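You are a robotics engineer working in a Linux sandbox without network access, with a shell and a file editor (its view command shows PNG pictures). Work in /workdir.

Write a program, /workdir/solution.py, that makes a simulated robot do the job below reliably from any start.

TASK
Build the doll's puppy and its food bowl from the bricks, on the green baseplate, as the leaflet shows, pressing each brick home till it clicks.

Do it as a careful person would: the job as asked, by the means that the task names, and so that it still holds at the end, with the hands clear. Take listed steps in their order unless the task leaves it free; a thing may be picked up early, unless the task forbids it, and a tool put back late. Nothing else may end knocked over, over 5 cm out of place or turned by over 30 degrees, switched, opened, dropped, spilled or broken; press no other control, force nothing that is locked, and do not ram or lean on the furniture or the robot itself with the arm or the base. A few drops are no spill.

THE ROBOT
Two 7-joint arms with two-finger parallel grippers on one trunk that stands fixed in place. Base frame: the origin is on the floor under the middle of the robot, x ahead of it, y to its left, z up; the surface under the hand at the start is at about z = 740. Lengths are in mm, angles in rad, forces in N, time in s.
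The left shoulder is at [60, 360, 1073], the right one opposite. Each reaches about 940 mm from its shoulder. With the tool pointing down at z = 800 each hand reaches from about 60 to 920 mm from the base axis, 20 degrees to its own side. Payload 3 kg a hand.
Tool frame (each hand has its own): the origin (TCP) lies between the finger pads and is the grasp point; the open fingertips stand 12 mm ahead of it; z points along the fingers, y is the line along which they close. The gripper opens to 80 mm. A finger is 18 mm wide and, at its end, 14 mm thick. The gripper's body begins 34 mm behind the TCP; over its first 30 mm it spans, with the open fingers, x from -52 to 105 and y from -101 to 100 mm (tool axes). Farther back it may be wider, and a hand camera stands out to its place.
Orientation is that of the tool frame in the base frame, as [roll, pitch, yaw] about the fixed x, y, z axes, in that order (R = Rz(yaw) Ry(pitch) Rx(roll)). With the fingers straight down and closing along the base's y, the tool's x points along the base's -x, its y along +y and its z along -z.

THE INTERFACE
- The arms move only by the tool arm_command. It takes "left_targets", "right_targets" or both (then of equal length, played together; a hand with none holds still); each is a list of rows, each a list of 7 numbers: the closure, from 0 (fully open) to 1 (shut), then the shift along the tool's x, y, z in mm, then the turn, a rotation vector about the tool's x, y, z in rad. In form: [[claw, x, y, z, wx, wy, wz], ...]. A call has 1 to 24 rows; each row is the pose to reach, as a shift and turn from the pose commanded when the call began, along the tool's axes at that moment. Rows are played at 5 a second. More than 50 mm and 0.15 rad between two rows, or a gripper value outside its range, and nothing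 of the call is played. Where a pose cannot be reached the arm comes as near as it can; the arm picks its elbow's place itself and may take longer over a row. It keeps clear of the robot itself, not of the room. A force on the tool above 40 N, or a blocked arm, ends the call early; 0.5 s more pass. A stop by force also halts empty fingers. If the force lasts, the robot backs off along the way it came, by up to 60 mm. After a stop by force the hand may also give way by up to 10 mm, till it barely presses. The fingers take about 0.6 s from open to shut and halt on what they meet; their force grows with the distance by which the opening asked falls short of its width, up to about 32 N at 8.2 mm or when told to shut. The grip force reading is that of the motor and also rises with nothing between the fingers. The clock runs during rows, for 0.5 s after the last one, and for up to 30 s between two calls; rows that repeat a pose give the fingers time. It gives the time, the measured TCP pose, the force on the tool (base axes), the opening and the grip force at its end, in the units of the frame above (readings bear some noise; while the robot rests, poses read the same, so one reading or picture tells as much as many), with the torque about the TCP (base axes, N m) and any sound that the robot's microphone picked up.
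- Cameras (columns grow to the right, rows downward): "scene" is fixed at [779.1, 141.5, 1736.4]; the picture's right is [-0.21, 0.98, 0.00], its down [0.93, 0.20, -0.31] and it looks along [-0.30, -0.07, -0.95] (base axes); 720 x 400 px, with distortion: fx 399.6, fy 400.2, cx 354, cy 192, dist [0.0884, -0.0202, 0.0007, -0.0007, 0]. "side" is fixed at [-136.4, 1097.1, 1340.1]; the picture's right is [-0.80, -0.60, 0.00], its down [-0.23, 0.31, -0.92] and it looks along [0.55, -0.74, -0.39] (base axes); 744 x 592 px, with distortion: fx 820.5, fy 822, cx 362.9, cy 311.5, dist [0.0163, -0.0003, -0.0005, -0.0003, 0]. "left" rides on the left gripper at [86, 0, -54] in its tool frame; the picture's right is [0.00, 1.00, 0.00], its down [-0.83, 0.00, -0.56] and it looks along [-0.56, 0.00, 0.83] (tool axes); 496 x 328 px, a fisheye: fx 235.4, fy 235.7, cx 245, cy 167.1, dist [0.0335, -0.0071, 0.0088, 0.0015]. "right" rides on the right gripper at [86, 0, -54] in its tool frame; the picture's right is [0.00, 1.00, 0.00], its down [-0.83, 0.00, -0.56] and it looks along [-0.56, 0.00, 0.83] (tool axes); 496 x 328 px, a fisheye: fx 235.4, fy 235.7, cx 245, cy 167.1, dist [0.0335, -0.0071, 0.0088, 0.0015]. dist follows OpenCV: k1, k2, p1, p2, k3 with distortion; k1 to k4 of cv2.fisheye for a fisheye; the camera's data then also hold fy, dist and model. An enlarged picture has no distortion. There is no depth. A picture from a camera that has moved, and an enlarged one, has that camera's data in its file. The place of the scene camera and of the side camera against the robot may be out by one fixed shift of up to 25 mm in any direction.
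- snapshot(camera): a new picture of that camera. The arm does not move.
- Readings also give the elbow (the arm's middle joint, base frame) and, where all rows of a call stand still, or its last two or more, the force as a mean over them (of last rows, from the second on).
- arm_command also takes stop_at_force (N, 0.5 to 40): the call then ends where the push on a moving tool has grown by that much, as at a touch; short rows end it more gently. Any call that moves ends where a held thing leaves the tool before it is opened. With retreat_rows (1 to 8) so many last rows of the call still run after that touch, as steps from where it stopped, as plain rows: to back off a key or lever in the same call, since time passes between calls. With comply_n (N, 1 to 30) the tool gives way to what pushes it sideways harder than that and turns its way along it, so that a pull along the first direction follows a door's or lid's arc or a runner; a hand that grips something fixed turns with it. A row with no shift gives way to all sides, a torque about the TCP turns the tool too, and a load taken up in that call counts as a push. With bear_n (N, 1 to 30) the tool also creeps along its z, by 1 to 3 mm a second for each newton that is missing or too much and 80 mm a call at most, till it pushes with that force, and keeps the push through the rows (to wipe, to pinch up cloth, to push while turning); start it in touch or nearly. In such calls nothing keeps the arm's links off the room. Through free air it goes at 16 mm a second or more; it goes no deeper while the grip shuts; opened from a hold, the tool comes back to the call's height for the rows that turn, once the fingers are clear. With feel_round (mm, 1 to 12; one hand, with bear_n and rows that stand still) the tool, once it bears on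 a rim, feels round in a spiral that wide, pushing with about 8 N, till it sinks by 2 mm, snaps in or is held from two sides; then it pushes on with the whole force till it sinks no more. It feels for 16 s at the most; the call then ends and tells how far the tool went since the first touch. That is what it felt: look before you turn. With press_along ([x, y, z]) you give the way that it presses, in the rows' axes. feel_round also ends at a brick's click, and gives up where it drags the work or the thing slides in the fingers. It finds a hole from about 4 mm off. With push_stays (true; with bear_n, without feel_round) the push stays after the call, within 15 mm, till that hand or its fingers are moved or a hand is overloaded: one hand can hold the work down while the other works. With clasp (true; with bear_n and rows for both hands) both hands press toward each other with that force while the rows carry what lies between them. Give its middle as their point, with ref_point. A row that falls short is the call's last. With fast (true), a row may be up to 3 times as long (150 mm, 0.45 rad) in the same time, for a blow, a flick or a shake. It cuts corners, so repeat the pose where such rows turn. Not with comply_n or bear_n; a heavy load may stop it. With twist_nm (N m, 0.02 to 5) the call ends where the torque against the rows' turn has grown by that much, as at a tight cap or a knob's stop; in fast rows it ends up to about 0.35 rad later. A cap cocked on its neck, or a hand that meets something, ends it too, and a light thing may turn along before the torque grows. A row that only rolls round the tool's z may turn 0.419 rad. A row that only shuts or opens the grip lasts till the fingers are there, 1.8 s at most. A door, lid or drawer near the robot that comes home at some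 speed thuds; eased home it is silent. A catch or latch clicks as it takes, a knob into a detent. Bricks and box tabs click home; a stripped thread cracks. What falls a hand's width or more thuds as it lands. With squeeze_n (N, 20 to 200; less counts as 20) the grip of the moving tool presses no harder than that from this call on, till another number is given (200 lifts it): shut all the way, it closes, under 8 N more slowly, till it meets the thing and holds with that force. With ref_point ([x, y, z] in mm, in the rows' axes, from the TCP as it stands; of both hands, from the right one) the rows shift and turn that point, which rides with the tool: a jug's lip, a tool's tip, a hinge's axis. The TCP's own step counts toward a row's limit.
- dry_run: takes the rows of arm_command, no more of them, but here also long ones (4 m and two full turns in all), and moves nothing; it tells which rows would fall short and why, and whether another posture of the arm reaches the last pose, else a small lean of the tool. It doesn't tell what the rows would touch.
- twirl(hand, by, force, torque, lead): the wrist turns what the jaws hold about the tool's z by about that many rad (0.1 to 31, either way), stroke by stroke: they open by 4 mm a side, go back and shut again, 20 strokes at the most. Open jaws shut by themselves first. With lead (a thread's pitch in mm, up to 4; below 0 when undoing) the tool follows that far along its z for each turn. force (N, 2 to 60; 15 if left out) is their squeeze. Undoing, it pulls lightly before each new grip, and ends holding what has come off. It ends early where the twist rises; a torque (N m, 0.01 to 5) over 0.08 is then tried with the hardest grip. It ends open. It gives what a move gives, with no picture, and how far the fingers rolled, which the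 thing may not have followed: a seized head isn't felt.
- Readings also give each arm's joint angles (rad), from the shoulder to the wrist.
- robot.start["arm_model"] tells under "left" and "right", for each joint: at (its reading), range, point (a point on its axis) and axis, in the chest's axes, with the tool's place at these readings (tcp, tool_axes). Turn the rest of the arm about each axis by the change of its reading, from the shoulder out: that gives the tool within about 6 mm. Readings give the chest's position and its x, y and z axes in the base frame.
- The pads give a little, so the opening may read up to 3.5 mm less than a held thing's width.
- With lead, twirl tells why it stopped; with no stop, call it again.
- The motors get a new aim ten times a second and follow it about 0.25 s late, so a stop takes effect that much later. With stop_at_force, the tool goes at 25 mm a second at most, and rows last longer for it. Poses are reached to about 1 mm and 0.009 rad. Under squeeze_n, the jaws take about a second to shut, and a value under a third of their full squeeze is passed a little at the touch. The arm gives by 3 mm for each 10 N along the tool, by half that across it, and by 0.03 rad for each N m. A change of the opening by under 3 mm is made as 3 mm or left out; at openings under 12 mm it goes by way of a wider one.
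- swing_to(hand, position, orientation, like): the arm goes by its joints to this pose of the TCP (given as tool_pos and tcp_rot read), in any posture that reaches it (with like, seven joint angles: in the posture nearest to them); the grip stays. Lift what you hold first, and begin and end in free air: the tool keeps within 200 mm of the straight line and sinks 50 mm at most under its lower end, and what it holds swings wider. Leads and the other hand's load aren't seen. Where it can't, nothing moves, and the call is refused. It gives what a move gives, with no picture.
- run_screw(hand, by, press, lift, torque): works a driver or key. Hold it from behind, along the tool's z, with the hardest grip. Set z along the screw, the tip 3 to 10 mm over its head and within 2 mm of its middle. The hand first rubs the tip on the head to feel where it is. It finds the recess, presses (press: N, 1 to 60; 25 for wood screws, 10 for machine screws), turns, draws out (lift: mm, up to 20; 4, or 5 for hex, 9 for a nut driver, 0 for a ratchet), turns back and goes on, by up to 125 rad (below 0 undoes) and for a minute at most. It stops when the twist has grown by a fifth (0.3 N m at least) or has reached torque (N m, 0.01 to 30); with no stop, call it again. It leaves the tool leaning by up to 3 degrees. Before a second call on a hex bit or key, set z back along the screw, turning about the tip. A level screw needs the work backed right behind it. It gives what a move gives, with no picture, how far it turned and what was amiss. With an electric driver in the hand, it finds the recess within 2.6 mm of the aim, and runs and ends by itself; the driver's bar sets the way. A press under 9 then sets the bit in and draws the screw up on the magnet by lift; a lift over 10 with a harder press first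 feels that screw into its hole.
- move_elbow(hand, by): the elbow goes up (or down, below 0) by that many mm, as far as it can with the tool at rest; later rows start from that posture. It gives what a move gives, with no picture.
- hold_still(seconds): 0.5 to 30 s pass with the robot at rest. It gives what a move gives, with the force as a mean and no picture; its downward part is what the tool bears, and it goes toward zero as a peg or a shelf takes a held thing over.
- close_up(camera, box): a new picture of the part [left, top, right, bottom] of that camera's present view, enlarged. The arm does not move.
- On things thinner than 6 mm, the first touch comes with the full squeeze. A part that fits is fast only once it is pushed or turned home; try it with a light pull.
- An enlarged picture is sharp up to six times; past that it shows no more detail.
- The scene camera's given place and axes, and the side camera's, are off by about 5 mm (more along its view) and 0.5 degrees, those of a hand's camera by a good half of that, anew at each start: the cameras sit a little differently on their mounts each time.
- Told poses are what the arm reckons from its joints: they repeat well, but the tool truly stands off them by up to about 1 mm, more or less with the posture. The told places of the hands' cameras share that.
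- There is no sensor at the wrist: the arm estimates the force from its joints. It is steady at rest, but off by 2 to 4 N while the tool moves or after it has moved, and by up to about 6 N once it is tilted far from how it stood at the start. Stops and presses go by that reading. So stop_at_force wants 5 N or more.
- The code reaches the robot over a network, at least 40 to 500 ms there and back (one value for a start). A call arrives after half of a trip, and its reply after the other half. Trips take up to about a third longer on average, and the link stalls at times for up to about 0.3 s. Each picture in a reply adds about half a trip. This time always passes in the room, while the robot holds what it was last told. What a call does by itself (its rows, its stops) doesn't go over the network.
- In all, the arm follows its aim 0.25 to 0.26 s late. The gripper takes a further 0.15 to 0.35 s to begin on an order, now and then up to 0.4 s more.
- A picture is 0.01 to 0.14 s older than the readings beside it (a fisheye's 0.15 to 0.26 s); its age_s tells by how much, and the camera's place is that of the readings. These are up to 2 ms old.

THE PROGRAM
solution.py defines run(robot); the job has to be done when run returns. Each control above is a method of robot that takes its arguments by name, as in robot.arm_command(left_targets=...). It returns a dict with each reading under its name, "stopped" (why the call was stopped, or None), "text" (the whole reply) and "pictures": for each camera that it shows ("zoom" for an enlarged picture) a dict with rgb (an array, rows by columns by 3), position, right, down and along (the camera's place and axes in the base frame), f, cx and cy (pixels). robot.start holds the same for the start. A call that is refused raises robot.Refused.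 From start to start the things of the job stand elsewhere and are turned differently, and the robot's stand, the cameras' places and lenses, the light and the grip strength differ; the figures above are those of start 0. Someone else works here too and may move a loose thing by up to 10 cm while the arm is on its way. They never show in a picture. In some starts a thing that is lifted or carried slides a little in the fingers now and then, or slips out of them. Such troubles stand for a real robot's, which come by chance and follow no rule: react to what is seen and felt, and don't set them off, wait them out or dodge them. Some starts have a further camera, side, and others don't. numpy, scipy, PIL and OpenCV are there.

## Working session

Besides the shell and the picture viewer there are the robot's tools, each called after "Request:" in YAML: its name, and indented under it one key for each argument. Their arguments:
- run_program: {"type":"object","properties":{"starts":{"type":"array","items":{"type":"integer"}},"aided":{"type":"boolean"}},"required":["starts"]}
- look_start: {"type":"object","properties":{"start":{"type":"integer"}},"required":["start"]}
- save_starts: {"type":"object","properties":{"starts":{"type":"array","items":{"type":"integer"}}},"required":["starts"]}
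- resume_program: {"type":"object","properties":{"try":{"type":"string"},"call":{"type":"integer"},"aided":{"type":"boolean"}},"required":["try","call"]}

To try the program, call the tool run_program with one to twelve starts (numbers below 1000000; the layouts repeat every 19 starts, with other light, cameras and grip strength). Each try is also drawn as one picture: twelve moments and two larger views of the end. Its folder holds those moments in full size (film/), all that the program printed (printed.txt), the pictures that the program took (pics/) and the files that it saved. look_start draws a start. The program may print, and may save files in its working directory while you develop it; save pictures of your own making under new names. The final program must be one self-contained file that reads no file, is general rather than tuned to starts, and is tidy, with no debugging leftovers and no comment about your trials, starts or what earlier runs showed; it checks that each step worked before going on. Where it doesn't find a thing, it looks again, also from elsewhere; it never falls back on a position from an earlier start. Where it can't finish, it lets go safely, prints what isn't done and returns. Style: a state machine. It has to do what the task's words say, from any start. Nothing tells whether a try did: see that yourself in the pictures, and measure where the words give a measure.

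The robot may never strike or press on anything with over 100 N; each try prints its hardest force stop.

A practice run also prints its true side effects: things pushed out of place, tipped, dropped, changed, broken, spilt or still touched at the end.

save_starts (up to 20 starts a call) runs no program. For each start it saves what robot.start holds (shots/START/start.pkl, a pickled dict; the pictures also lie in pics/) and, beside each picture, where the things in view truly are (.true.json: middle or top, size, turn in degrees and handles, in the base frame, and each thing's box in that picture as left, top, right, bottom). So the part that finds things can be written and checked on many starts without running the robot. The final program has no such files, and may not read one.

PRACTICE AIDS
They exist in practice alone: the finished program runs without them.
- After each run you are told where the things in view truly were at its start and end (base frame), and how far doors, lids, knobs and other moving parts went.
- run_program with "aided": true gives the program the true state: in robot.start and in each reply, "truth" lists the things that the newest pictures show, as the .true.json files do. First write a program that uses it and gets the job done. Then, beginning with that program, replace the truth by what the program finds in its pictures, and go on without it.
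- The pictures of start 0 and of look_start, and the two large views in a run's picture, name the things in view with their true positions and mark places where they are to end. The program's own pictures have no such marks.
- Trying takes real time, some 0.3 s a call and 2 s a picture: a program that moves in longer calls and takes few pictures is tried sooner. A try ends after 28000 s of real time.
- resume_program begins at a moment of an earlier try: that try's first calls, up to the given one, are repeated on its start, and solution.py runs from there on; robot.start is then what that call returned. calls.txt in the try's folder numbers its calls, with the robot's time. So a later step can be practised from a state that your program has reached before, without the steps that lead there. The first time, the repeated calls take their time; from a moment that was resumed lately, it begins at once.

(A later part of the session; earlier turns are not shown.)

```bash
cd /workdir && cat src/d_arm.py
```

```text
# ---------------------------------------------------------------- the arms

UPPER_ARM, FOREARM, WRIST_BEHIND, WRIST_ASIDE = 326.5, 392.5, 207.0, 88.0
LEAST_BEND = -0.24
ROLL_MIDDLE, ROLL_SPAN = 0.785, 2.865
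ROWS_PER_CALL, ROW_SHIFT, ROW_TURN, FINEST_TURN = 24, 42.0, 0.13, 0.0055
RESTING_JOINTS = [-0.41, -0.63, 0.0, 2.69, 0.0, 1.09, -0.41]
OUTWARD_YIELD = 0.12


class Trouble(Exception):
    """A step did not work out."""


def camera_pose(picture):
    left, _, right = np.linalg.svd(np.stack([picture["right"], picture["down"], picture["along"]], 1))
    pose = shift(*picture["position"])
    pose[:3, :3] = left @ right
    return pose


class Hand:
    """One arm with its gripper and its camera; pose is where the tool is, aim where it was sent."""

    def __init__(self, robot, side, heard):
        self.robot, self.side, self.heard = robot, side, heard
        self.sign = 1 if side == "left" else -1
        self.shoulder = np.array([60.0, 360.0 * self.sign, 1073.0])
        self.rest = shift(380, 500 * self.sign, 1060) @ FINGERS_DOWN
        self.opening = WIDEST
        self.note(robot.start)
        self.aim = self.pose
        self.lens = robot.start["pictures"][side]
        self.mount = inverse(self.pose) @ camera_pose(self.lens)

    def note(self, reply):
        self.pose = shift(*reply[self.side + "_tool_pos"])
        self.pose[:3, :3] = Rotation.from_euler("xyz", reply[self.side + "_tcp_rot"]).as_matrix()
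        self.width = reply[self.side + "_width"]
        self.push = reply[self.side + "_wrist_force"][2]
        self.elbow_drift = abs(reply[self.side + "_joint angles"][2])
        self.listen(reply)

    def listen(self, reply):
        sounds = " ".join(line for line in reply["text"].splitlines() if line.startswith("heard"))
        self.heard.update({sound: sounds.count(sound) for sound in ("click", "pop")})

    @property
    def holding(self):
        return self.opening == 0 and self.width > 3

    def azimuth(self, point):
        return np.arctan2(point[1] - self.shoulder[1], point[0] - self.shoulder[0])

    def roll(self, pose):
        """How far the last joint stands from the middle of its range in a pose."""
        x, y, _ = ((self.shoulder - pose[:3, 3]) * [1, 1, pose[2, 2] ** 4]) @ pose[:3, :3]
        return wrap(np.arctan2(y, x) + self.sign * ROLL_MIDDLE)

    def slack(self, pose):
        """How far a pose lies inside the arm's reach and the ranges of its wrist, in mm."""
        x, y, z = apply(inverse(pose), self.shoulder)
        aside, behind = np.hypot(x, y) - WRIST_ASIDE, -z - WRIST_BEHIND
        stretch = np.hypot(aside, behind)
        cosine = (stretch ** 2 + FOREARM ** 2 - UPPER_ARM ** 2) / (2 * stretch * FOREARM)
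        bend = np.arctan2(aside, behind) - np.arccos(min(cosine, 1.0))
        return min(UPPER_ARM + FOREARM - stretch, stretch - 220, 200 * (bend - LEAST_BEND),
                   200 * (ROLL_SPAN - 0.15 - abs(self.roll(pose))))

    def side_lean(self, pose):
        """How far the tool leans out of the arm's own plane; the elbow has to swing out for that."""
        return abs((turn(z=-self.azimuth(pose[:3, 3])) @ pose)[1, 2])

    def within_reach(self, pose):
        """The pose, drawn toward the arm's easy range as far as need be."""
        for _ in range(15):
            if self.slack(pose) < 20:
                pose = shift(*0.1 * ([480, 200 * self.sign] - pose[:2, 3])) @ pose
        return pose

    def line(self, start, end, stride=ROW_SHIFT):
        """Poses on a straight line, turning the way that keeps the last joint in its range."""
        a, b = start[:3, 3], end[:3, 3]
        swing = self.azimuth(b) - self.azimuth(a)
        spin = self.roll(end) - self.roll(start)
        spin += wrap(heading(end) - heading(start) - swing - spin)
        tilt = offset(turn(z=swing + spin) @ start, end)[3:]
        count = np.linalg.norm(b - a) / stride
        count = int(max(count, (abs(spin) + 1.5 * abs(swing) + np.linalg.norm(tilt)) / ROW_TURN)) + 1
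        poses = []
        for part in np.arange(1, count + 1) / count:
            point = a + part * (b - a)
            pose = turn(z=self.azimuth(point) - self.azimuth(a) + part * spin) @ start @ turn(*(part * tilt))
            pose[:3, 3] = point
            poses.append(pose)
        return poses

    def route(self, *stops, stride=ROW_SHIFT):
        """Poses through the given stops, with a short rest at each."""
        poses = []
        for start, end in zip((self.aim, *stops), stops):
            poses += self.line(start, end, stride) + [end]
        return poses

    def play(self, poses, **options):
        for first in range(0, len(poses), ROWS_PER_CALL):
            part = poses[first:first + ROWS_PER_CALL]
            rows = [[1 - self.opening / WIDEST, *map(float, offset(self.aim, pose))] for pose in part]
            reply = self.robot.arm_command(**{self.side + "_targets": rows}, **options)
            self.note(reply)
            self.aim = self.pose if reply["stopped"] else part[-1]
            if reply["stopped"]:
                raise Trouble(f"the {self.side} hand was {reply['stopped']}")

    def move(self, *stops, stride=ROW_SHIFT, **options):
        """Goes through free air and makes sure of having got to the last stop."""
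        self.play(self.route(*stops, stride=stride), **options)
        if self.misses(stops[-1]):
            self.aim = self.pose
            self.raise_elbow()
            self.play(self.route(stops[-1]), stop_at_force=10)
        if self.misses(stops[-1]):
            self.aim = self.pose
            raise Trouble(f"the {self.side} hand fell short")
        self.aim = moved(self.aim, offset(self.aim, self.pose) / 2)

    def misses(self, pose):
        return np.linalg.norm(offset(self.pose, pose) * [1, 1, 1, 100, 100, 100]) > 5

    def come_to_rest(self):
        self.note(self.robot.hold_still(seconds=0.5))
        self.aim = self.pose

    def raise_elbow(self):
        """Undoes the elbow's sideways drift, which would in time run the shoulder into its stop."""
        if self.elbow_drift > 0.45:
            self.note(self.robot.move_elbow(hand=self.side, by=200))
            self.aim = self.pose

    def untwist(self):
        """Brings the resting arm back into its natural posture, if there is a way."""
        self.raise_elbow()
        if self.elbow_drift > 0.5:
            angles = Rotation.from_matrix(self.rest[:3, :3]).as_euler("xyz")
            with suppress(self.robot.Refused):
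                self.note(self.robot.swing_to(hand=self.side, position=self.rest[:3, 3].tolist(),
                                              orientation=angles.tolist(), like=RESTING_JOINTS))
            self.aim = self.pose

    def nudge(self, wanted):
        """Corrects the aim by what the pose is off; turns finer than the arm's steps are left out."""
        error = offset(self.pose, wanted)
        error[3:] *= np.abs(error[3:]) > FINEST_TURN
        self.play([moved(self.aim, error)] * 2)

    def sink(self, depth, aside=(0.0, 0.0)):
        """Lowers the aim slowly; against something, the arm's give makes this a push."""
        self.play(self.route(shift(*aside, -depth) @ self.aim, stride=2.0))

    def bear_down(self, depth):
        """Pushes harder, or eases off, making up for the way the arm yields outward under load."""
        azimuth = self.azimuth(self.pose[:3, 3])
        self.sink(depth, -OUTWARD_YIELD * depth * np.array([np.cos(azimuth), np.sin(azimuth)]))

    def touch_down(self, pose, short=2.5, stride=ROW_SHIFT):
        """Goes slowly to a pose next to something, and is content with a touch that far short of it."""
        try:
            self.move(pose, stride=stride, stop_at_force=9)
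        except Trouble:
            if np.linalg.norm(offset(self.pose, pose)[:3]) > short:
                raise

    def set_opening(self, opening):
        self.opening = float(np.clip(opening, 0, WIDEST))
        self.play([self.aim])

    def fisheye_pixels(self, points):
        x, y, z = apply(inverse(self.pose @ self.mount), points).T
        aside = np.hypot(x, y) + 1e-9
        angle = np.arctan2(aside, z)
        bent = angle * (1 + sum(k * angle ** (2 * n) for n, k in enumerate(self.lens["dist"], 1)))
        return np.c_[self.lens["cx"] + self.lens["f"] * bent * x / aside,
                     self.lens["cy"] + self.lens["fy"] * bent * y / aside]

    def photograph(self, points, margin=0.0):
        """An enlarged picture that shows the points and a margin (mm) round them."""
        pixels = self.fisheye_pixels(points)
        distance = np.linalg.norm(np.mean(points, axis=0) - (self.pose @ self.mount)[:3, 3])
        border = margin * self.lens["f"] / distance
        size = np.array(self.lens["rgb"].shape[1::-1])
        low = np.clip(pixels.min(0) - border, 0, size - 30)
        high = np.clip(pixels.max(0) + border, low + 30, size)
        reply = self.robot.close_up(camera=self.side, box=[*map(float, low), *map(float, high)])
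        self.listen(reply)
        picture = reply["pictures"]["zoom"]
        centre = picture["cx"], picture["cy"]
        return View(picture["rgb"], self.pose @ self.mount, picture["f"], centre, (self.pose, self.width))

    def photograph_table(self, low, high):
        """A plan view of a rectangle of the table, from as many pictures as it takes to be sharp."""
        cuts = [np.linspace(a, b, int(np.ceil((b - a) / 270)) + 1) for a, b in zip(low, high)]
        views = []
        for xs, ys in product(*(list(zip(cut, cut[1:])) for cut in cuts)):
            tile = list(product(np.linspace(*xs, 3), np.linspace(*ys, 3), [TABLE]))
            views.append(self.photograph(np.array(tile), 6.0))
        return plan_view(views, low, high)

    def calibrate(self):
        """Corrects the camera's place on the hand by how it sees the finger pads."""
        sightings = []
        for opening in (WIDEST, WIDEST / 2):
            self.set_opening(opening)
            edges = pad_edges(self.width)
            sightings.append((self.photograph(apply(self.pose, edges.points), 14.0), edges))
        seen = search_pose(*sightings[-1], self.pose, [10, 10, 10, 0, 0, 0], 1.0)
        for window in (1.5, 0.6):
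            seen = refine_pose(sightings, seen, self.pose, [5, 5, 5, 0.006, 0.006, 0.006], window)
        if min(support(view, edges, seen) for view, edges in sightings) < 0.45:
            return False
        self.mount = inverse(seen) @ self.pose @ self.mount
        return True
```

```bash
cd /workdir && cat src/e_planning.py
```

```text
# ---------------------------------------------------------------- what is where, and how to take it

LOOK_BACK = 38.0
RELEASE = 7.0
LEAST_ROOM = 1.2
LOWEST_TRAVEL = TABLE + 62
SLIDE_LENGTH = 60.0
HEADINGS = np.arange(24) * np.pi / 12


def gripper_blocks(opening):
    return np.concatenate([finger_blocks(opening), np.array([PALM] + HOUSING, float) + [-4, 4]])


def lowest_point(tool, blocks):
    return tool[2, 3] + (blocks * tool[2, :3, None]).min(2).sum(1).min()


RIGHTING_LEANS = [(lean, lowest_point(FINGERS_DOWN @ turn(y=lean), gripper_blocks(WIDEST)))
                  for lean in np.radians(np.arange(-45, 61, 4.5))]


def clearance(tool, opening, points, load=None):
    """The room left round the gripper (and a load: shape, pose in the tool) as it comes in along its z."""
    blocks = gripper_blocks(opening)
    if load is not None:
        hull = apply(load[1], load[0].hull)
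        blocks = np.concatenate([blocks, [np.c_[hull.min(0), hull.max(0)]]])
    lowest = lowest_point(tool, blocks)
    if lowest < TABLE + LEAST_ROOM / 2:
        return lowest - TABLE - LEAST_ROOM
    local = apply(inverse(tool), points)
    local = local[(np.abs(local[:, :2]) < 140).all(1) & (local[:, 2] < blocks[:, 2, 1].max() + 30)]
    beside = np.maximum(blocks[:, None, :2, 0] - local[:, :2], local[:, :2] - blocks[:, None, :2, 1])
    gaps = np.maximum(beside.max(2), local[:, 2] - blocks[:, 2, 1:])
    return float(gaps.min(initial=30.0))


def nearby(points, pose, radius):
    return points[np.linalg.norm(points[:, :2] - pose[:2, 3], axis=1) < radius]


def room_at_seat(tool, grip, points):
    return min(clearance(tool, grip.width + spare, points) for spare in (0, RELEASE))


def drawn_back(tool, distance=LOOK_BACK):
    return tool @ shift(z=-distance)


@dataclass(eq=False)
class Grip:
    """The tool's pose in a piece's frame, the width between the fingers, and how awkward that is.

    The ending is the piece's pose when it is set down again, but for its place and heading.
    """
    hold: np.ndarray
    width: float
    cost: float
    ending: np.ndarray = field(default_factory=lambda: shift(z=TABLE))


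def tip_height(shape):
    """How far over a piece's underside the fingertips end."""
    return 6.5 if shape.height > PLATE else 1.7


def leaning(lean):
    """The tool's pose, leaning about the closing line, whose fingertips come down to the origin."""
    return FINGERS_DOWN @ turn(y=lean) @ shift(FINGER_HALF * np.sign(lean), 0, -TIP)


def grips_on(shape, offsets, leans):
    """Grips on parallel sides, shifted along the fingers' width and leaning."""
    for quarter, along, lean in product(range(0, 4, 2 if shape.sloped else 1), offsets, np.radians(leans)):
        length, width = 2 * np.roll(shape.half, quarter)
        if width < WIDEST - 12 and abs(along) <= length / 2 - 4:
            hold = turn(z=quarter * QUARTER) @ shift(along, 0, tip_height(shape)) @ leaning(lean)
            yield Grip(hold, width, abs(along) + 200 * abs(lean) + abs(width - 32) / 4)


def pad_share(shape, hold, gap):
    """How much of the poorer pad has the piece under it, with the pads that far apart."""
    pad = np.array(list(product(np.linspace(-8.6, 8.6, 12), [gap / 2], np.linspace(-4, TIP - 0.5, 12))))
    return min((depth_inside(apply(hold, pad * [1, side, 1]), [(shape, np.eye(4))]) > 0).mean() for side in (1, -1))


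def toppling(shape, pose):
    """How badly a piece let go in a pose lands: upright below 0.5, on a side up to 1.5, else on its top."""
    up = pose[2, :3] / np.r_[shape.half, shape.height / 2]
    return np.arctan2(np.abs(up[:2]).max(), up[2]) / QUARTER


def righted(shape, hold):
    """The most upright pose in which a piece can be let go on the table, over the origin, and what that costs."""
    options = []
    for lean, lowest in RIGHTING_LEANS:
        pose = FINGERS_DOWN @ turn(y=lean) @ inverse(hold)
        bottom = apply(pose, shape.hull)[:, 2].min()
        drop = max(0.5, bottom - lowest + 1.5)
        if drop < 6:
            cost = np.interp(toppling(shape, pose), [0, 0.25, 0.5, 1.0, 1.4, 2], [0, 30, 250, 300, 700, 750])
            cost += 60 * np.arccos(np.clip(pose[2, 2], -1, 1)) + 30 * abs(lean) + 6 * drop
            options.append((cost, shift(*-apply(pose, shape.middle)[:2], TABLE + drop - bottom) @ pose))
    return min(options, key=lambda option: option[0], default=(np.inf, None))


def stray_grips(piece, play):
    """Grips on opposite faces of a piece that lies anyhow, with some play along them; the best first."""
    shape, down = piece.kind.shape, -piece.pose[2, :3]
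    grips = []
    for across in [*np.eye(3), *-np.eye(3)]:
        low, high = np.sort(shape.hull @ across)[[0, -1]]
        if abs(across @ down) > 0.65 or high - low > WIDEST - 12:
            continue
        along = np.cross(across, down) / np.linalg.norm(np.cross(across, down))
        frame = shift(*shape.middle + ((low + high) / 2 - shape.middle @ across) * across)
        frame[:3, :3] = np.c_[-along, across, np.cross(across, along)]
        bottom = apply(inverse(frame), shape.hull)[:, 2].min()
        gap = max(high - low - 2 - 2 * STUD_HEIGHT * abs(across[2]), 0)
        for lean, aside, up in product(np.radians((-29.5, -20, -10, 0, 10, 20, 30, 38, 45)),
                                       (0, -6, 6, -11, 11, -17, 17, -24, 24), (1.5, 2.5, 4, 7, 11, 16, 22)):
            hold = frame @ shift(aside, 0, bottom + up) @ leaning(lean)
            share = min(pad_share(shape, shift(*error * along) @ hold, gap) for error in (-play, play))
            if share > 0.04:
                cost, ending = righted(shape, hold)
                cost += 30 * abs(lean) + 4 / share + 60 * abs(across[2]) + abs(aside) / 2
                grips.append(Grip(hold, high - low, cost, ending))
    return sorted((grip for grip in grips if grip.ending is not None), key=lambda grip: grip.cost)


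def pushing_tools(piece, way, hands):
    """Poses of a hand's shut fingers behind a piece that is to go a certain way, or else bearing on its top."""
    surface = apply(piece.pose, piece.kind.shape.surface)
    top = surface[:, 2].max()
    for depth, lean, hand, yaw in product((8, 4, 2), np.radians((0, 20, -20, 42)), hands, HEADINGS):
        tips = np.r_[surface[surface[:, 2] > top - depth, :2].mean(0), top - depth]
        tool = level(*tips, hand.azimuth(tips) + yaw) @ leaning(lean)
        if depth > 2:
            behind = (shift(*-back * way) @ tool for back in range(14, 66, 3))
            tool = next((tool for tool in behind if clearance(tool, 0, surface) > LEAST_ROOM), None)
        if tool is not None and hand.side_lean(tool) < 0.5:
            yield hand, tool


@dataclass(eq=False)
class Job:
    """One hand takes one piece, from the given one of its like poses, to a seat or to a spot on the table."""
    hand: Hand
    piece: Piece
    source: np.ndarray
    grip: Grip
    opening: float
    cost: float
    seat: Seat = None
    spot: np.ndarray = None
    sliding: bool = False

    @property
    def tool(self):
        return self.source @ self.grip.hold


class Table:
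    """What is known of the things on the table."""

    def __init__(self, hands):
        self.hands = hands
        self.base = None
        self.built, self.loose, self.tried = [], [], []
        self.leaflets = self.clutter = np.empty((0, 3))
        self.known_top = np.empty((0, 2), np.float32)

    @property
    def open_seats(self):
        return [seat for seat in PLAN if seat not in self.built]

    def parts(self, seats=None):
        """The baseplate and the pieces on it as shapes with poses in the baseplate's frame."""
        seats = self.built if seats is None else seats
        return [(BASEPLATE.shape, np.eye(4))] + [(seat.kind.shape, seat.pose) for seat in seats]

    def bodies(self, seats=None):
        return [] if self.base is None else [(shape, self.base @ at) for shape, at in self.parts(seats)]

    def obstacles(self, without=None, seats=None):
        bodies = self.bodies(seats) + [piece.body for piece in self.loose if piece is not without]
        return np.vstack([self.leaflets, self.clutter] + [apply(at, shape.surface) for shape, at in bodies])

    def sure_of(self, kind):
        """The loose pieces of a kind that were seen well, but no more than the open seats call for."""
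        pieces = sorted((piece for piece in self.loose if piece.kind is kind), key=lambda piece: -piece.score)
        return [piece for piece in pieces if piece.score > FAIRLY][:self.wanted(kind)]

    def wanted(self, kind):
        return sum(seat.kind is kind for seat in self.open_seats)

    def missing(self):
        return [kind for kind in KINDS if len(self.sure_of(kind)) < self.wanted(kind)]

    def known(self):
        built = [Piece(seat.kind, self.base @ seat.pose) for seat in self.built]
        return [Piece(BASEPLATE, self.base)] + built + [piece for kind in KINDS for piece in self.sure_of(kind)]

    def locate_baseplate(self, scans):
        """Brings the baseplate's pose up to date from (plan view, labels) pairs."""
        pose, score = max((find_baseplate(*scan, self.parts(), self.base) for scan in scans), key=lambda fit: fit[1])
        if score > FAINT:
            self.base = levelled(pose, TABLE)
            if not self.built:
                self.base = min(Piece(BASEPLATE, self.base).like_poses(), key=self.remoteness)

    def take_stock(self, scans):
        """Brings the baseplate's pose and the loose pieces up to date."""
        self.locate_baseplate(scans)
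        found = []
        for plan, labels in scans:
            labels = np.where(silhouettes(plan, self.bodies()), UNSEEN, labels)
            found += find_pieces(plan, labels)
            self.loose = [piece for piece in self.loose if not is_gone(plan, labels, piece)]
        for piece in sorted(found, key=lambda piece: -piece.score):
            rivals = [other for other in self.loose if apart(piece.pose, other.pose) < 18]
            if not any(other.astray or other.score > piece.score for other in rivals):
                self.loose = [other for other in self.loose if other not in rivals] + [piece]

    def admit(self, piece):
        """Takes in a piece that was looked at from all sides, in place of what it was taken for before."""
        known = self.known()
        self.loose = [other for other in self.loose if other in known or apart(piece.pose, other.pose) > 25] + [piece]
        distance = np.linalg.norm(self.clutter[:, :2] - piece.pose[:2, 3], axis=1)
        self.clutter = self.clutter[distance > np.linalg.norm(piece.kind.shape.half) + 20]

    def take_surroundings(self, scans):
        """Notes the leaflets, the clutter, and where there surely is table top."""
        bodies = self.bodies() + [piece.body for piece in self.loose]
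        leaflets, clutter = [], []
        for plan, labels in scans:
            points, covered = find_leaflets(plan, labels, self.base[0, 3])
            leaflets.append(points)
            clutter.append(find_clutter(plan, labels, covered | silhouettes(plan, bodies)))
        self.leaflets, self.clutter = np.vstack(leaflets), np.vstack(clutter)
        sure = [self.base] + [piece.pose for piece in self.loose if piece.score > FAIRLY]
        self.known_top = np.vstack([self.known_top, np.float32(sure)[:, :2, 3]])

    def remoteness(self, base):
        """How far the arms have to stretch to build on a baseplate in this pose."""
        return sum(min(np.linalg.norm((base @ seat.pose)[:2, 3] - hand.shoulder[:2]) for hand in self.hands) ** 8
                   for seat in PLAN)

    def open_side(self, seat):
        """The direction (x, y in the seat's frame) away from the built pieces that stand against a seat."""
        away = np.zeros(2)
        for other in self.built:
            corners = apply(inverse(seat.pose) @ other.pose, other.kind.shape.hull)
            low, high = corners.min(0), corners.max(0)
            gaps = np.maximum(low[:2], -high[:2]) - seat.kind.shape.half
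            if high[2] > STUD_HEIGHT + 1 and gaps.max() < 1 and gaps.min() < -1:
                away[gaps.argmax()] -= np.sign(low[gaps.argmax()])
        return away

    def seat_grips(self, seat, hand, seats=None):
        """The grips with which a hand can set a piece on its seat, and what each costs there."""
        points = nearby(self.obstacles(seats=seats), self.base, 260)
        options = []
        for grip in grips_on(seat.kind.shape, (0, -3.5, 3.5), (0, -10, 10, -20, 20)):
            tool = self.base @ seat.pose @ grip.hold
            slack = min(hand.slack(tool), hand.slack(raised(tool, 45)))
            cost = grip.cost + max(0, 40 - slack)
            if slack < 8 or (options and cost > min(cost for _, cost in options) + 40):
                continue
            if room_at_seat(tool, grip, points) >= LEAST_ROOM:
                options.append((grip, cost))
        return options

    def was_tried(self, tool):
        """How often a piece was gone for with about this tool pose, in vain."""
        return sum(apart(tool, old) < 40 and abs(wrap(heading(tool) - heading(old))) < 0.3 for old in self.tried)

    def picks(self, hand, piece, grips, points):
        """The ways in which a hand can take a piece with the given (grip, cost) pairs."""
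        points = nearby(points, piece.pose, 320)
        for source, (grip, cost) in product(piece.like_poses(), grips):
            tool = source @ grip.hold
            slack = min(hand.slack(tool), hand.slack(drawn_back(tool)))
            if slack < 4:
                continue
            for spare in (15, 11, 8):
                room = clearance(tool, grip.width + spare, points)
                if room >= spare / 4:
                    cost += max(0, 40 - slack) + 3 * (15 - spare) + 3 * max(0, 10 - room)
                    cost += np.linalg.norm(tool[:3, 3] - hand.shoulder) / 20 + 2 * abs(hand.roll(tool))
                    cost += 40 * hand.side_lean(tool)
                    cost += 200 * max(0, 0.45 - piece.score) + 150 * self.was_tried(tool)
                    yield Job(hand, piece, source, grip, grip.width + spare, cost)
                    break

    def free_picks(self, piece, points):
        """Any way at all of taking a piece; a leaning tool is tried only where an upright one fails."""
        for leans in ((0,), (-12, 12, -24, 24), (30, 35, 39, 42, 45)):
            grips = [(grip, grip.cost) for grip in grips_on(piece.kind.shape, (0, -11, 11, -27, 27), leans)]
            jobs = [job for hand in self.hands for job in self.picks(hand, piece, grips, points)]
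            yield from sorted(jobs, key=lambda job: job.cost)

    def direct_jobs(self, seat):
        jobs = []
        for hand in self.hands:
            grips = self.seat_grips(seat, hand)
            for piece in self.loose:
                if piece.kind is seat.kind and not piece.astray:
                    jobs += self.picks(hand, piece, grips, self.obstacles(piece))
        for job in jobs:
            job.seat = seat
            job.cost += apart(job.source, self.base) / 30
        return sorted(jobs, key=lambda job: job.cost)

    def inside_top(self, place):
        """How far a place (x, y) lies inside the known part of the table top."""
        return cv2.pointPolygonTest(cv2.convexHull(self.known_top), tuple(map(float, place)), True)

    def spots(self, piece):
        """Free places on the known part of the table top, the handiest first."""
        ranges = (np.arange(low, high, 20.0) for low, high in zip(self.known_top.min(0), self.known_top.max(0)))
        grid = np.array([place for place in product(*ranges) if self.inside_top(place) > 0])
        points = self.obstacles(piece)
        room = cKDTree(points[:, :2]).query(grid)[0] - np.linalg.norm(piece.kind.shape.half)
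        cost = np.linalg.norm(grid - [480, 0], axis=1) - 4 * np.minimum(room, 40)
        return [grid[i] for i in np.argsort(cost) if room[i] > 8]

    def set_downs(self, job):
        """Poses on the table in which a job's hand can leave its piece."""
        points, hand, hold = self.obstacles(job.piece), job.hand, job.grip.hold
        for x, y in self.spots(job.piece)[:None if job.piece.astray else 80]:
            spots = [level(x, y, 0, yaw) @ job.grip.ending for yaw in HEADINGS[::1 if job.piece.astray else 2]]
            for spot in sorted(spots, key=lambda spot: hand.side_lean(spot @ hold)):
                tool = spot @ hold
                if hand.side_lean(tool) < 0.4 and hand.slack(tool) > 30 and clearance(tool, job.opening, points) > 6:
                    yield spot

    def can_take(self, piece, grips, points):
        return any(any(self.picks(hand, piece, [(grip, 0) for grip in grips], points)) for hand in self.hands)

    def halfway_spots(self, job):
        """The spots for a piece that is astray where it lands upright, or can be turned further from."""
        kind, points = job.piece.kind, self.obstacles(job.piece)
        landing = toppling(kind.shape, job.grip.ending)
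        onward = None
        for spot in islice(self.set_downs(job), 150):
            onward = onward or [grip for grip in stray_grips(Piece(kind, spot), 2.0)
                                if toppling(kind.shape, grip.ending) < landing - 0.5][:60]
            if landing < 0.5 or self.can_take(Piece(kind, spot), onward, points):
                yield spot

    def rescue(self, piece):
        """A job that takes a piece that is astray to a free spot, and turns it as far upright as may be.

        Where there is no room to come in square to it, the closing fingers square it.
        """
        points = nearby(self.obstacles(), piece.pose, 320)
        middle = apply(piece.pose, piece.kind.shape.middle)
        for twist in (0, 0.13, -0.13, 0.26, -0.26, 0.39, -0.39):
            squared = Piece(piece.kind, level(*middle, twist) @ shift(*-middle) @ piece.pose, piece.score)
            jobs = (job for grip in stray_grips(piece, 2.0 + 16 * abs(twist)) for hand in self.hands
                    for job in self.picks(hand, squared, [(grip, grip.cost)], points))
            for count in (30, 60, 120):
                for job in sorted(islice(jobs, count), key=lambda job: job.cost)[:15]:
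                    job.piece = piece
                    job.spot = next(self.halfway_spots(job), None)
                    if job.spot is not None:
                        return job
        return None

    def open_ways(self, piece):
        """Directions in which a piece can be pushed into the open and stay on the table, the freest first."""
        points = self.obstacles(piece)
        walls = cKDTree(points[points[:, 2] > TABLE + BASEPLATE.shape.top + 1, :2])
        middle, ways = apply(piece.pose, piece.kind.shape.middle), []
        for way in (turn(z=angle)[:3, 0] for angle in HEADINGS):
            path = np.linspace(middle, middle + SLIDE_LENGTH * way, 7)[:, :2]
            room = walls.query(path, distance_upper_bound=100)[0].clip(max=100)
            if room.min() > min(room[0] - 8, 22) and self.inside_top(path[-1]) > min(self.inside_top(path[0]), -25):
                ways.append((room[-1], way))
        return [way for _, way in sorted(ways, key=lambda entry: -entry[0])]

    def relay(self, piece):
        """A job that sets a piece down where it can be taken to its seat from."""
        seat = next((seat for seat in self.open_seats if seat.kind is piece.kind), None)
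        if seat is None or piece.astray:
            return None
        later = self.built + self.open_seats[:self.open_seats.index(seat)]
        grips = {hand: self.seat_grips(seat, hand, later) for hand in self.hands}
        fair = 70 + min((cost for options in grips.values() for _, cost in options), default=0)
        points = self.obstacles(piece, later)
        for job in islice(self.free_picks(piece, self.obstacles(piece)), 8):
            for spot in self.set_downs(job):
                if any(onward.cost < fair for hand in self.hands
                       for onward in self.picks(hand, Piece(piece.kind, spot), grips[hand], points)):
                    job.spot = spot
                    return job
        return None

    def slide(self, piece):
        """A job in which the shut fingers push or drag a piece that cannot be gripped to where it can."""
        points = nearby(self.obstacles(piece), piece.pose, 320)
        for way in self.open_ways(piece):
            steps = [shift(*length * way) for length in np.linspace(0, SLIDE_LENGTH, 7)]
            end = steps[-1] @ piece.pose
            if not piece.astray and not any(self.free_picks(Piece(piece.kind, end), points)):
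                continue
            for hand, tool in pushing_tools(piece, way, self.hands):
                if not self.was_tried(tool) and all(
                        hand.slack(step @ tool) > 4 and clearance(step @ tool, 0, points) > LEAST_ROOM for step in steps):
                    grip = Grip(inverse(piece.pose) @ tool, 0.0, 0.0)
                    return Job(hand, piece, piece.pose, grip, 0.0, 0.0, spot=end, sliding=True)
        return None

    def endangered(self, job):
        """A piece that can be taken now, but no longer once this job's piece is seated."""
        for piece in self.loose:
            if piece is not job.piece and apart(piece.pose, self.base) < 260:
                later, now = self.obstacles(piece, self.built + [job.seat]), self.obstacles(piece)
                if not any(self.free_picks(piece, later)) and any(self.free_picks(piece, now)):
                    return piece
        return None

    def next_job(self):
        """The next piece to seat, or else a move that makes that possible."""
        strays = [piece for piece in self.loose if piece.astray]
        for job in filter(None, chain(map(self.rescue, strays), map(self.slide, strays))):
            return job
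        seat = self.open_seats[0]
        jobs = self.direct_jobs(seat)
        if jobs:
            threatened = self.endangered(jobs[0])
            return (threatened and self.relay(threatened)) or jobs[0]
        wanted = [piece for piece in self.loose if piece.kind is seat.kind]
        neighbours = [piece for piece in self.loose if piece.kind is not seat.kind
                      and any(apart(piece.pose, other.pose) < 90 for other in wanted)]
        moves = chain(map(self.relay, wanted + neighbours), map(self.slide, wanted))
        return next(filter(None, moves), None)

    def way(self, hand, target, load=None):
        """The stops of the lowest clear way to a pose; a load is kept low until near the end."""
        points = self.obstacles()
        start, opening = hand.pose, max(hand.width, hand.opening)
        for detour, rise in product((0, 120, 240), np.arange(0, 300, 25.0)):
            ends = [raised(end, max(0, LOWEST_TRAVEL + rise - end[2, 3])) for end in (start, target)]
            direct = hand.line(*ends, 20.0)
            if detour:
                ends.insert(1, shift(x=-detour) @ direct[len(direct) // 2])
            elif load is not None and apart(*ends) > 200:
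                near = next(pose for pose in direct if apart(pose, target) < 150)
                ends.insert(1, raised(near, min(0, ends[0][2, 3] - near[2, 3])))
            poses = [pose for a, b in zip(ends, ends[1:]) for pose in hand.line(a, b, 25.0)]
            if all(hand.slack(pose) > 0 and clearance(pose, opening, points, load) > 12 for pose in poses):
                return [stop for stop, last in zip(ends + [target], [start] + ends) if not np.allclose(stop, last)] or [target]
        raise Trouble(f"there is no clear way for the {hand.side} hand")
```

```bash
cd /workdir && cat src/f_builder.py
```

```text
# ---------------------------------------------------------------- the state machine

SURVEY_HEIGHT = TABLE + 320
SURVEY_SHIFTS = [(0, 0), (50, -110), (-30, 110)]
HOVER, PERCHED = 5.3, 4.2
STIFFNESS = 2.0
MOST_ATTEMPTS = 6
MOST_TROUBLES = 40


class State(Enum):
    CALIBRATE = auto()
    SURVEY = auto()
    HUNT = auto()
    CHOOSE = auto()
    REACH = auto()
    SLIDE = auto()
    GRASP = auto()
    SET_DOWN = auto()
    APPROACH = auto()
    ALIGN = auto()
    PRESS = auto()
    RELEASE = auto()
    VERIFY = auto()
    TAMP = auto()
    RECOVER = auto()
    FINISH = auto()
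    DONE = auto()


class Builder:
    """Each state is a method of the same name that does one step and returns the next state."""

    def __init__(self, robot):
        self.robot, self.heard = robot, Counter()
        self.hands = [Hand(robot, side, self.heard) for side in ("left", "right")]
        self.table = Table(self.hands)
        self.job = self.sighting = None
        self.suspects = []
        self.taken = self.held = self.target = None
        self.surveys = self.troubles = self.attempts = self.tamps = 0
        self.joints_before = None
        self.skew = 0.0

    def run(self, state=State.CALIBRATE):
        while state is not State.DONE:
            try:
                state = getattr(self, state.name.lower())()
            except Exception as trouble:
                print(f"{state.name.lower()}: {trouble}")
                self.troubles += 1
                hopeless = self.troubles > MOST_TROUBLES + 3
                state = State.DONE if state is State.FINISH else State.FINISH if hopeless else State.RECOVER

    @property
    def joints(self):
        """How many pieces are fast: each clicks as it goes home and pops if it comes loose."""
        return self.heard["click"] - self.heard["pop"]

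    @property
    def clicked(self):
        """Whether the piece in work has clicked home."""
        return self.joints_before is not None and self.joints > self.joints_before

    @property
    def all_fast(self):
        """Whether it has, and so has anything that came loose under it and can be pressed through it."""
        return self.clicked and (self.job.seat.overhanging or self.joints > len(self.table.built))

    # ------------------------------------------------------------ moving and looking

    @property
    def load(self):
        return None if self.held is None else (self.job.piece.kind.shape, self.held)

    def park(self, hand):
        if np.linalg.norm(offset(hand.pose, hand.rest)[:3]) > 20:
            hand.move(*self.table.way(hand, hand.rest, self.load))
        hand.untwist()

    def travel(self, hand, target):
        for other in self.hands:
            if other is not hand or hand.elbow_drift > 1.2:
                self.park(other)
        hand.move(*self.table.way(hand, target, self.load))
        hand.raise_elbow()

    def scan(self, hand, station, low, high):
        """Looks down on a rectangle of the table from above a station (x, y)."""
        self.travel(hand, hand.within_reach(shift(*station, SURVEY_HEIGHT) @ FINGERS_DOWN))
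        plan = hand.photograph_table(np.array(low, float), np.array(high, float))
        labels = colour_labels(plan)
        if self.load and hand is self.job.hand:
            labels[cv2.dilate(silhouettes(plan, [(self.load[0], hand.pose @ self.held)]), disc(30)) > 0] = UNSEEN
        return plan, labels

    def scan_round(self, hand, pose):
        centre = pose[:2, 3]
        station = centre + [-90, 0] + SURVEY_SHIFTS[self.troubles % len(SURVEY_SHIFTS)]
        return [self.scan(hand, station, centre - 210, centre + 210)]

    def look_round(self, place):
        """Pictures of a place and of what may lie over it, from several sides."""
        hand = min(self.hands, key=lambda hand: np.linalg.norm(place - hand.shoulder))
        points = self.table.obstacles()
        top = nearby(points, shift(*place), 70)[:, 2].max(initial=TABLE)
        views = []
        for angle in np.array([-2.1, -0.7, 0.7, 2.1]) + 0.3 * (self.troubles % 3 - 1):
            yaw = hand.azimuth(place) - hand.sign * ROLL_MIDDLE + angle
            for height in max(top + 55, TABLE + 110) + np.arange(0, 90, 30):
                tool = hand.within_reach(level(*place[:2], height, yaw) @ FINGERS_DOWN @ shift(x=25))
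                if clearance(tool, WIDEST, points) > 20:
                    self.travel(hand, tool)
                    views.append(hand.photograph(np.array([[*place[:2], TABLE], [*place[:2], top]]), 85.0))
                    break
        return views

    def suspect(self, scans, kinds, last):
        """Notes where pieces of these kinds may lie, going by plan views and by the pose where they were last."""
        known = self.table.known()
        self.suspects = [(kind, place) for kind in kinds for place in suspect_places(scans, kind, last[:3, 3], known)]

    def next_search(self):
        """The state that follows a search, going by what is still missing."""
        missing = self.table.missing()
        self.suspects = [(kind, place) for kind, place in self.suspects if kind in missing]
        if self.suspects:
            return State.HUNT
        return State.SURVEY if missing and self.surveys < len(SURVEY_SHIFTS) else State.CHOOSE

    def neighbours(self, piece):
        return [other.body for other in self.table.loose
                if other is not piece and apart(other.pose, piece.pose) < 110] + self.table.bodies()

    def look_at_piece(self, hand, piece):
        """A picture of the place where a piece is expected, and what stands there most likely."""
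        view = hand.photograph(apply(piece.pose, piece.kind.shape.hull), 14.0)
        fits = [fit_piece(view, kind, piece.pose @ turn(z=angle), 7.0, self.neighbours(piece))
                for kind in KINDS if kind.colour == piece.kind.colour
                for angle in np.arange(0, kind.shape.period - 0.1, QUARTER)]
        return view, max(fits, key=lambda fit: fit.score + 0.05 * (fit.kind is piece.kind))

    def edges_of(self, piece, view, pose):
        parts = [(piece.kind.shape, np.eye(4))]
        return visible_edges(view, parts, pose, self.neighbours(piece))

    def look_at_baseplate(self, hand):
        """Corrects the baseplate's pose, which must be about what it was."""
        table = self.table
        view = hand.photograph(np.vstack([apply(at, shape.hull) for shape, at in table.bodies()]), 10.0)
        others = [(self.load[0], hand.pose @ self.held)] if self.load else []
        pose, score = fit_standing(view, table.parts(), table.base, 7.0, others)
        if score < CLEARLY or apart(best_row(view, table.parts(), pose, others), pose) > 1:
            raise Trouble("the baseplate is not where it was")
        table.base = levelled(pose, TABLE)

    def see_source(self):
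        """The pose of the piece that stands between the open fingers."""
        job, kind = self.job, self.job.piece.kind
        view = job.hand.photograph(apply(job.source, kind.shape.hull), 10.0)
        edges = self.edges_of(job.piece, view, job.source)
        start = search_pose(view, edges, job.source, [2.4, 2.4, 0, 0, 0, 0], 0.4)
        source = refine_pose([self.sighting, (view, edges)], start, job.source, [2, 2, 1, 0.004, 0.004, 0.05])
        if balanced_support(view, edges, source) < 0.3:
            raise Trouble(f"the {kind.name} is not between the fingers")
        return source

    def see_load(self, view):
        """Whether the held piece is seen; it is measured from how it was taken, unless it has slid since."""
        hand = self.job.hand
        parts = [(self.job.piece.kind.shape, self.taken)]

        def fit(pose, spread):
            edges = visible_edges(view, parts, pose, self.table.bodies())
            pose = refine_pose([(view, edges)], pose, pose, spread)
            return edges, pose, balanced_support(view, edges, pose)

        edges, pose, score = fit(hand.pose, [0.2, 0.5, 0.2, 0.008, 0.012, 0.008])
        self.held = inverse(hand.pose) @ pose @ self.taken
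        shifted = np.hypot(*offset(hand.pose, pose)[[0, 2]]) > 0.8
        if shifted or score < 0.6:
            start = search_pose(view, edges, hand.pose, [6, 0, 13, 0, 0.25, 0])
            _, slid, better = fit(start, [1, 0.5, 1, 0.008, 0.03, 0.008])
            close = np.linalg.norm(offset(pose, slid) * [1, 1, 1, 40, 40, 40]) < 3
            if better - score > (0.1 if not shifted else -0.02 if close else 0.06):
                self.taken = self.held = inverse(hand.pose) @ slid @ self.taken
                score = better
        return score > 0.3

    def see_seat(self, hand, view, seat, pose, others):
        """The pose of a seat, from the edges of the pieces round it."""
        parts = [(shape, inverse(seat.pose) @ at) for shape, at in self.table.parts()]
        edges = visible_edges(view, parts, pose, others)
        start = search_pose(view, edges, pose, [3.0, 3.0, 0, 0, 0, 0], 0.5)
        upright = levelled(pose, TABLE + seat.pose[2, 3])
        pose = refine_pose([(view, edges)], start, upright, [2, 2, 0.6, 0.004, 0.004, 0.02])
        if balanced_support(view, edges, pose) < 0.36:
            raise Trouble("the puppy is not where it was")
        return pose

    def sight(self):
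        """Measures the held piece and its seat in one picture."""
        hand, seat = self.job.hand, self.job.seat
        places = hand.pose @ self.held, self.target, raised(self.target, -BRICK)
        view = hand.photograph(np.vstack([apply(place, seat.kind.shape.hull) for place in places]), 12.0)
        if not self.see_load(view):
            raise Trouble(f"the {seat.kind.name} is not in the fingers as it should be")
        self.target = self.see_seat(hand, view, seat, self.target, [(seat.kind.shape, hand.pose @ self.held)])

    def misfit(self):
        """The held piece's shift and turn from its seat."""
        return offset(self.target, self.job.hand.pose @ self.held)

    def gap(self):
        """The held piece's height over its seat if it is in line with it, however far off the camera it is."""
        hand, error = self.job.hand, self.misfit()
        ray = offset(self.target, hand.pose @ hand.mount)[:3] - [0, 0, self.job.seat.kind.shape.height]
        return error[2] - ray[2] * (error[:2] @ ray[:2]) / (ray[:2] @ ray[:2])

    def over_seat(self, gap, stand_off=0.0):
        """The tool pose that holds the piece over its seat, standing off from pieces beside it."""
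        aside = stand_off * self.table.open_side(self.job.seat)
        return self.target @ shift(*aside, gap) @ inverse(self.held)

    def push_home(self, idle, at_end):
        """Bears down stroke by stroke, as hard as the seat calls for; more would lever an overhang off."""
        hand, seat, pops = self.job.hand, self.job.seat, self.heard["pop"]
        stroke, hardest = (1.5, 9.5) if seat.overhanging else (4.0, 4 + 2.5 * seat.studs + 1.5 * self.attempts)
        for _ in range(9):
            lacking = hardest - (hand.push - idle)
            if lacking < 0 or self.heard["pop"] > pops or at_end():
                break
            hand.bear_down(min(stroke, 1 + lacking / STIFFNESS))

    # ------------------------------------------------------------ the states

    def calibrate(self):
        for hand in self.hands:
            for x in (None, 520, 400):
                if x is not None:
                    hand.move(shift(x, hand.pose[1, 3], SURVEY_HEIGHT) @ FINGERS_DOWN)
                if hand.calibrate():
                    break
            else:
                print(f"the {hand.side} camera could not be checked against its fingers")
        return State.SURVEY

    def survey(self):
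        dx, dy = SURVEY_SHIFTS[self.surveys % len(SURVEY_SHIFTS)]
        self.surveys += 1
        scans = []
        for hand in self.hands:
            ys = sorted([-130 * hand.sign, 660 * hand.sign])
            for x, xs in ((440, (290, 760)), (690, (560, 1050))):
                station = x + dx, (260 + dy) * hand.sign
                scans.append(self.scan(hand, station, *zip(xs, ys)))
        self.table.take_stock(scans)
        if self.table.base is None:
            print("the green baseplate was not found")
            return State.SURVEY if self.surveys < 2 * len(SURVEY_SHIFTS) else State.FINISH
        self.table.take_surroundings(scans)
        if self.surveys > 1:
            self.suspect(scans, self.table.missing(), self.table.base)
        return self.next_search()

    def hunt(self):
        """Looks closely at a place where a missing piece may lie, in whatever pose."""
        table, (kind, place) = self.table, self.suspects.pop(0)
        views = self.look_round(place)
        piece = find_stray(views, kind, place, table.known(), table.bodies()) if len(views) > 1 else None
        if piece is not None:
            table.admit(piece)
        return self.next_search()

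    def choose(self):
        self.joints_before = None
        if not self.table.open_seats or self.troubles > MOST_TROUBLES:
            return State.FINISH
        if self.joints < len(self.table.built) - 2:
            print("the puppy has come apart")
            return State.FINISH
        self.job = self.table.next_job()
        if self.job is not None:
            return State.REACH
        if self.surveys < 2 * len(SURVEY_SHIFTS):
            return State.SURVEY
        print(f"no {self.table.open_seats[0].kind.name} can be found and taken")
        return State.FINISH

    def reach(self):
        job, hand, table = self.job, self.job.hand, self.table
        piece, expected, planned = job.piece, job.piece.kind, job.source
        hand.opening = job.opening
        table.tried.append(job.tool)
        self.travel(hand, drawn_back(job.tool))
        if not piece.astray:
            view, seen = self.look_at_piece(hand, piece)
            if seen.score < CLEARLY:
                table.loose.remove(piece)
                raise Trouble(f"the {expected.name} is not where it was")
            piece.kind, piece.pose, piece.score = seen.kind, seen.pose, seen.score
            job.source = seen.pose_like(planned)
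            if (seen.kind is not expected or np.linalg.norm(offset(planned, job.source)[3:]) > 0.2
                    or clearance(job.tool, job.opening, table.obstacles(piece)) < 0):
                return State.CHOOSE
            self.sighting = view, self.edges_of(piece, view, job.source)
            hand.move(drawn_back(job.tool, 24))
        return State.SLIDE if job.sliding else State.GRASP

    def slide(self):
        job, hand = self.job, self.job.hand
        self.table.loose.remove(job.piece)
        self.troubles += 1
        hand.touch_down(drawn_back(job.tool, 4.5), stride=6)
        hand.play(hand.route(job.tool, job.spot @ job.grip.hold, stride=4), stop_at_force=14)
        return State.RECOVER

    def grasp(self):
        job, hand, kind = self.job, self.job.hand, self.job.piece.kind
        self.table.loose.remove(job.piece)
        hand.touch_down(job.tool)
        source = job.source if job.piece.astray else self.see_source()
        hand.set_opening(0)
        if not (hand.holding if job.piece.astray else -3.6 < hand.width - job.grip.width < 1.5):
            raise Trouble(f"the fingers did not close on the {kind.name}")
        self.table.tried.pop()
        unsquared = offset(hand.pose, source @ job.grip.hold)
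        self.taken = self.held = moved(np.eye(4), unsquared * [1, 0, 1, 0, 1, 0]) @ inverse(job.grip.hold)
        self.attempts, self.tamps, self.skew = 0, 0, 0.0
        if job.piece.astray:
            hand.move(raised(hand.pose, 6), drawn_back(raised(hand.pose, 6)), stop_at_force=15)
        return State.APPROACH if job.seat else State.SET_DOWN

    def set_down(self):
        job, hand, piece = self.job, self.job.hand, self.job.piece
        if job.spot is None:
            job.spot = next(islice(self.table.set_downs(job), 5 * self.attempts, None), job.source)
        tool = job.spot @ job.grip.hold
        self.travel(hand, raised(tool, 32))
        seen = not piece.astray and self.see_load(
            hand.photograph(apply(hand.pose @ self.held, piece.kind.shape.hull), 14.0))
        tool = raised(tool, max(0.0, TABLE + 0.4 - apply(tool @ self.held, piece.kind.shape.hull)[:, 2].min()))
        hand.touch_down(tool, short=30)
        hand.set_opening(job.opening)
        pose, self.held = hand.pose @ self.held, None
        hand.move(drawn_back(hand.pose), stride=12)
        if seen and pose[2, 3] < TABLE + 3:
            self.table.loose.append(Piece(piece.kind, levelled(pose, TABLE), piece.score))
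            return State.CHOOSE
        self.troubles += 1
        self.suspects = [(piece.kind, pose[:3, 3])]
        return State.HUNT

    def approach(self):
        job, hand, table = self.job, self.job.hand, self.table
        top = max(at[2, 3] + shape.top for shape, at in table.parts())
        gap = max(30.0, top + 14 - job.seat.pose[2, 3])
        self.target = table.base @ job.seat.pose
        if hand.slack(self.over_seat(0)) < 2:
            return State.SET_DOWN
        self.travel(hand, self.over_seat(gap))
        self.look_at_baseplate(hand)
        self.target = table.base @ job.seat.pose
        self.sight()
        if room_at_seat(self.over_seat(0), job.grip, table.obstacles()) < -0.5:
            return State.SET_DOWN
        return State.ALIGN

    def align(self):
        hand, seat = self.job.hand, self.job.seat
        self.attempts += 1
        if self.attempts > MOST_ATTEMPTS:
            raise Trouble(f"the {seat.kind.name} does not go in")
        for gap, stand_off in ((BRICK + 6, 2.0), (10.0, 1.6), (HOVER, 1.2)):
            if self.misfit()[2] > gap + 3:
                hand.touch_down(self.over_seat(gap, stand_off), stride=8)
                self.sight()
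        for tolerance in np.arange(0.25, 0.6, 0.04):
            wanted = self.over_seat(HOVER + max(0.0, self.skew / 1.5), 0.3) @ shift(x=self.skew)
            error = offset(wanted @ self.held, hand.pose @ self.held)
            if np.hypot(*error[:2]) + 0.7 * abs(error[5]) * max(seat.kind.shape.half) < tolerance:
                break
            hand.nudge(wanted)
        if self.table.open_side(seat).any():
            hand.sink(0.0, (self.over_seat(0, -0.5) - self.over_seat(0, 0.3))[:2, 3])
        return State.PRESS

    def press(self):
        hand = self.job.hand
        hover, idle = hand.aim, hand.push
        self.joints_before = self.joints
        hand.sink(self.misfit()[2] - 3.0)
        self.sight()
        for _ in range(3):
            before = self.gap()
            self.push_home(idle, lambda: self.gap() < (1.5 if self.all_fast else -1.5))
            hand.bear_down(min(0.0, hand.aim[2, 3] - hand.pose[2, 3] + 1.5))
            self.sight()
            if self.all_fast or abs(self.gap()) < 1.3:
                return State.RELEASE
            if self.gap() > max(3.0, before - 0.5):
                self.skew = np.clip(1.5 * (self.misfit()[2] - PERCHED), -self.attempts, self.attempts)
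                self.skew += (0, 0, 0.5, -0.5)[self.attempts % 4]
                break
        hand.sink(hand.aim[2, 3] - hover[2, 3])
        self.sight()
        return State.ALIGN

    def release(self):
        hand = self.job.hand
        hand.set_opening(self.job.grip.width + RELEASE)
        self.held = None
        hand.move(raised(hand.pose, 34), stride=12)
        return State.VERIFY

    def verify(self):
        hand, table, seat = self.job.hand, self.table, self.job.seat
        shape = seat.kind.shape
        view = hand.photograph(np.vstack([apply(raised(self.target, up), shape.hull) for up in (0, -BRICK)]), 14.0)
        self.target = self.see_seat(hand, view, seat, self.target, [(shape, self.target)])
        edges = visible_edges(view, [(shape, np.eye(4))], self.target, table.bodies())
        pose = refine_pose([(view, edges)], self.target, self.target, [1, 1, 1, 0.01, 0.01, 0.02], 1.5)
        error = np.linalg.norm(offset(self.target, pose)[:3]) if balanced_support(view, edges, pose) > 0.3 else np.inf
        if not self.all_fast and error < 4 and self.tamps < 2:
            return State.TAMP
        if error > 1.5:
            raise Trouble(f"the {seat.kind.name} does not sit on its seat")
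        if not self.clicked:
            print(f"the {seat.kind.name} sits on its seat, but no click was heard")
        table.base = levelled(self.target @ inverse(seat.pose), TABLE)
        table.built.append(seat)
        self.surveys = 0
        return State.CHOOSE

    def tamp(self):
        """Presses a piece that is on its seat, but not yet fast, with the shut fingers."""
        hand, shape = self.job.hand, self.job.seat.kind.shape
        self.tamps += 1
        self.attempts += 1
        above = hand.pose
        on_top = self.target @ shift(*shape.crown, shape.top - tip_height(shape)) @ self.job.grip.hold
        hand.set_opening(0)
        hand.touch_down(raised(on_top, 2.0), stride=6)
        self.push_home(hand.push, lambda: self.all_fast)
        hand.move(above, stride=6)
        hand.set_opening(self.job.grip.width + RELEASE)
        return State.VERIFY

    def recover(self):
        for hand in self.hands:
            hand.come_to_rest()
        if self.job is None:
            return State.SURVEY
        job, hand = self.job, self.job.hand
        holding = self.held is not None and hand.holding and not self.all_fast
        fallen = not holding and (self.held is not None or job.piece.astray)
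        if not holding:
            self.held = None
            if hand.holding:
                hand.set_opening(hand.width + RELEASE)
        if self.all_fast and job.seat in self.table.open_seats:
            self.table.built.append(job.seat)
        self.joints_before, last = None, hand.pose
        if last[2, 3] < SURVEY_HEIGHT - 60:
            hand.move(raised(last, 35) if holding else drawn_back(raised(last, 3), 32))
        scans = self.scan_round(hand, last)
        if fallen:
            self.table.locate_baseplate(scans)
        else:
            self.table.take_stock(scans)
        if not holding:
            self.suspect(scans, [job.piece.kind], last)
            return self.next_search()
        self.attempts, job.spot = self.attempts + 1, None
        return State.APPROACH if job.seat and self.attempts < 4 else State.SET_DOWN

    def finish(self):
        for hand in self.hands:
            with suppress(Trouble, self.robot.Refused):
                if self.held is not None and hand is self.job.hand:
                    hand.touch_down(raised(hand.pose, TABLE - hand.pose[2, 3]), np.inf, stride=2.5)
                    hand.set_opening(hand.width + RELEASE)
                    self.held = None
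                    hand.move(drawn_back(hand.pose))
            with suppress(Trouble, self.robot.Refused):
                self.park(hand)
        for seat in self.table.open_seats:
            print(f"not done: step {seat.step}, {seat.kind.name}")
        if self.joints < len(self.table.built):
            print(f"not done: {len(self.table.built) - self.joints} of the pieces did not click home")
        return State.DONE


def run(robot):
    Builder(robot).run()
```

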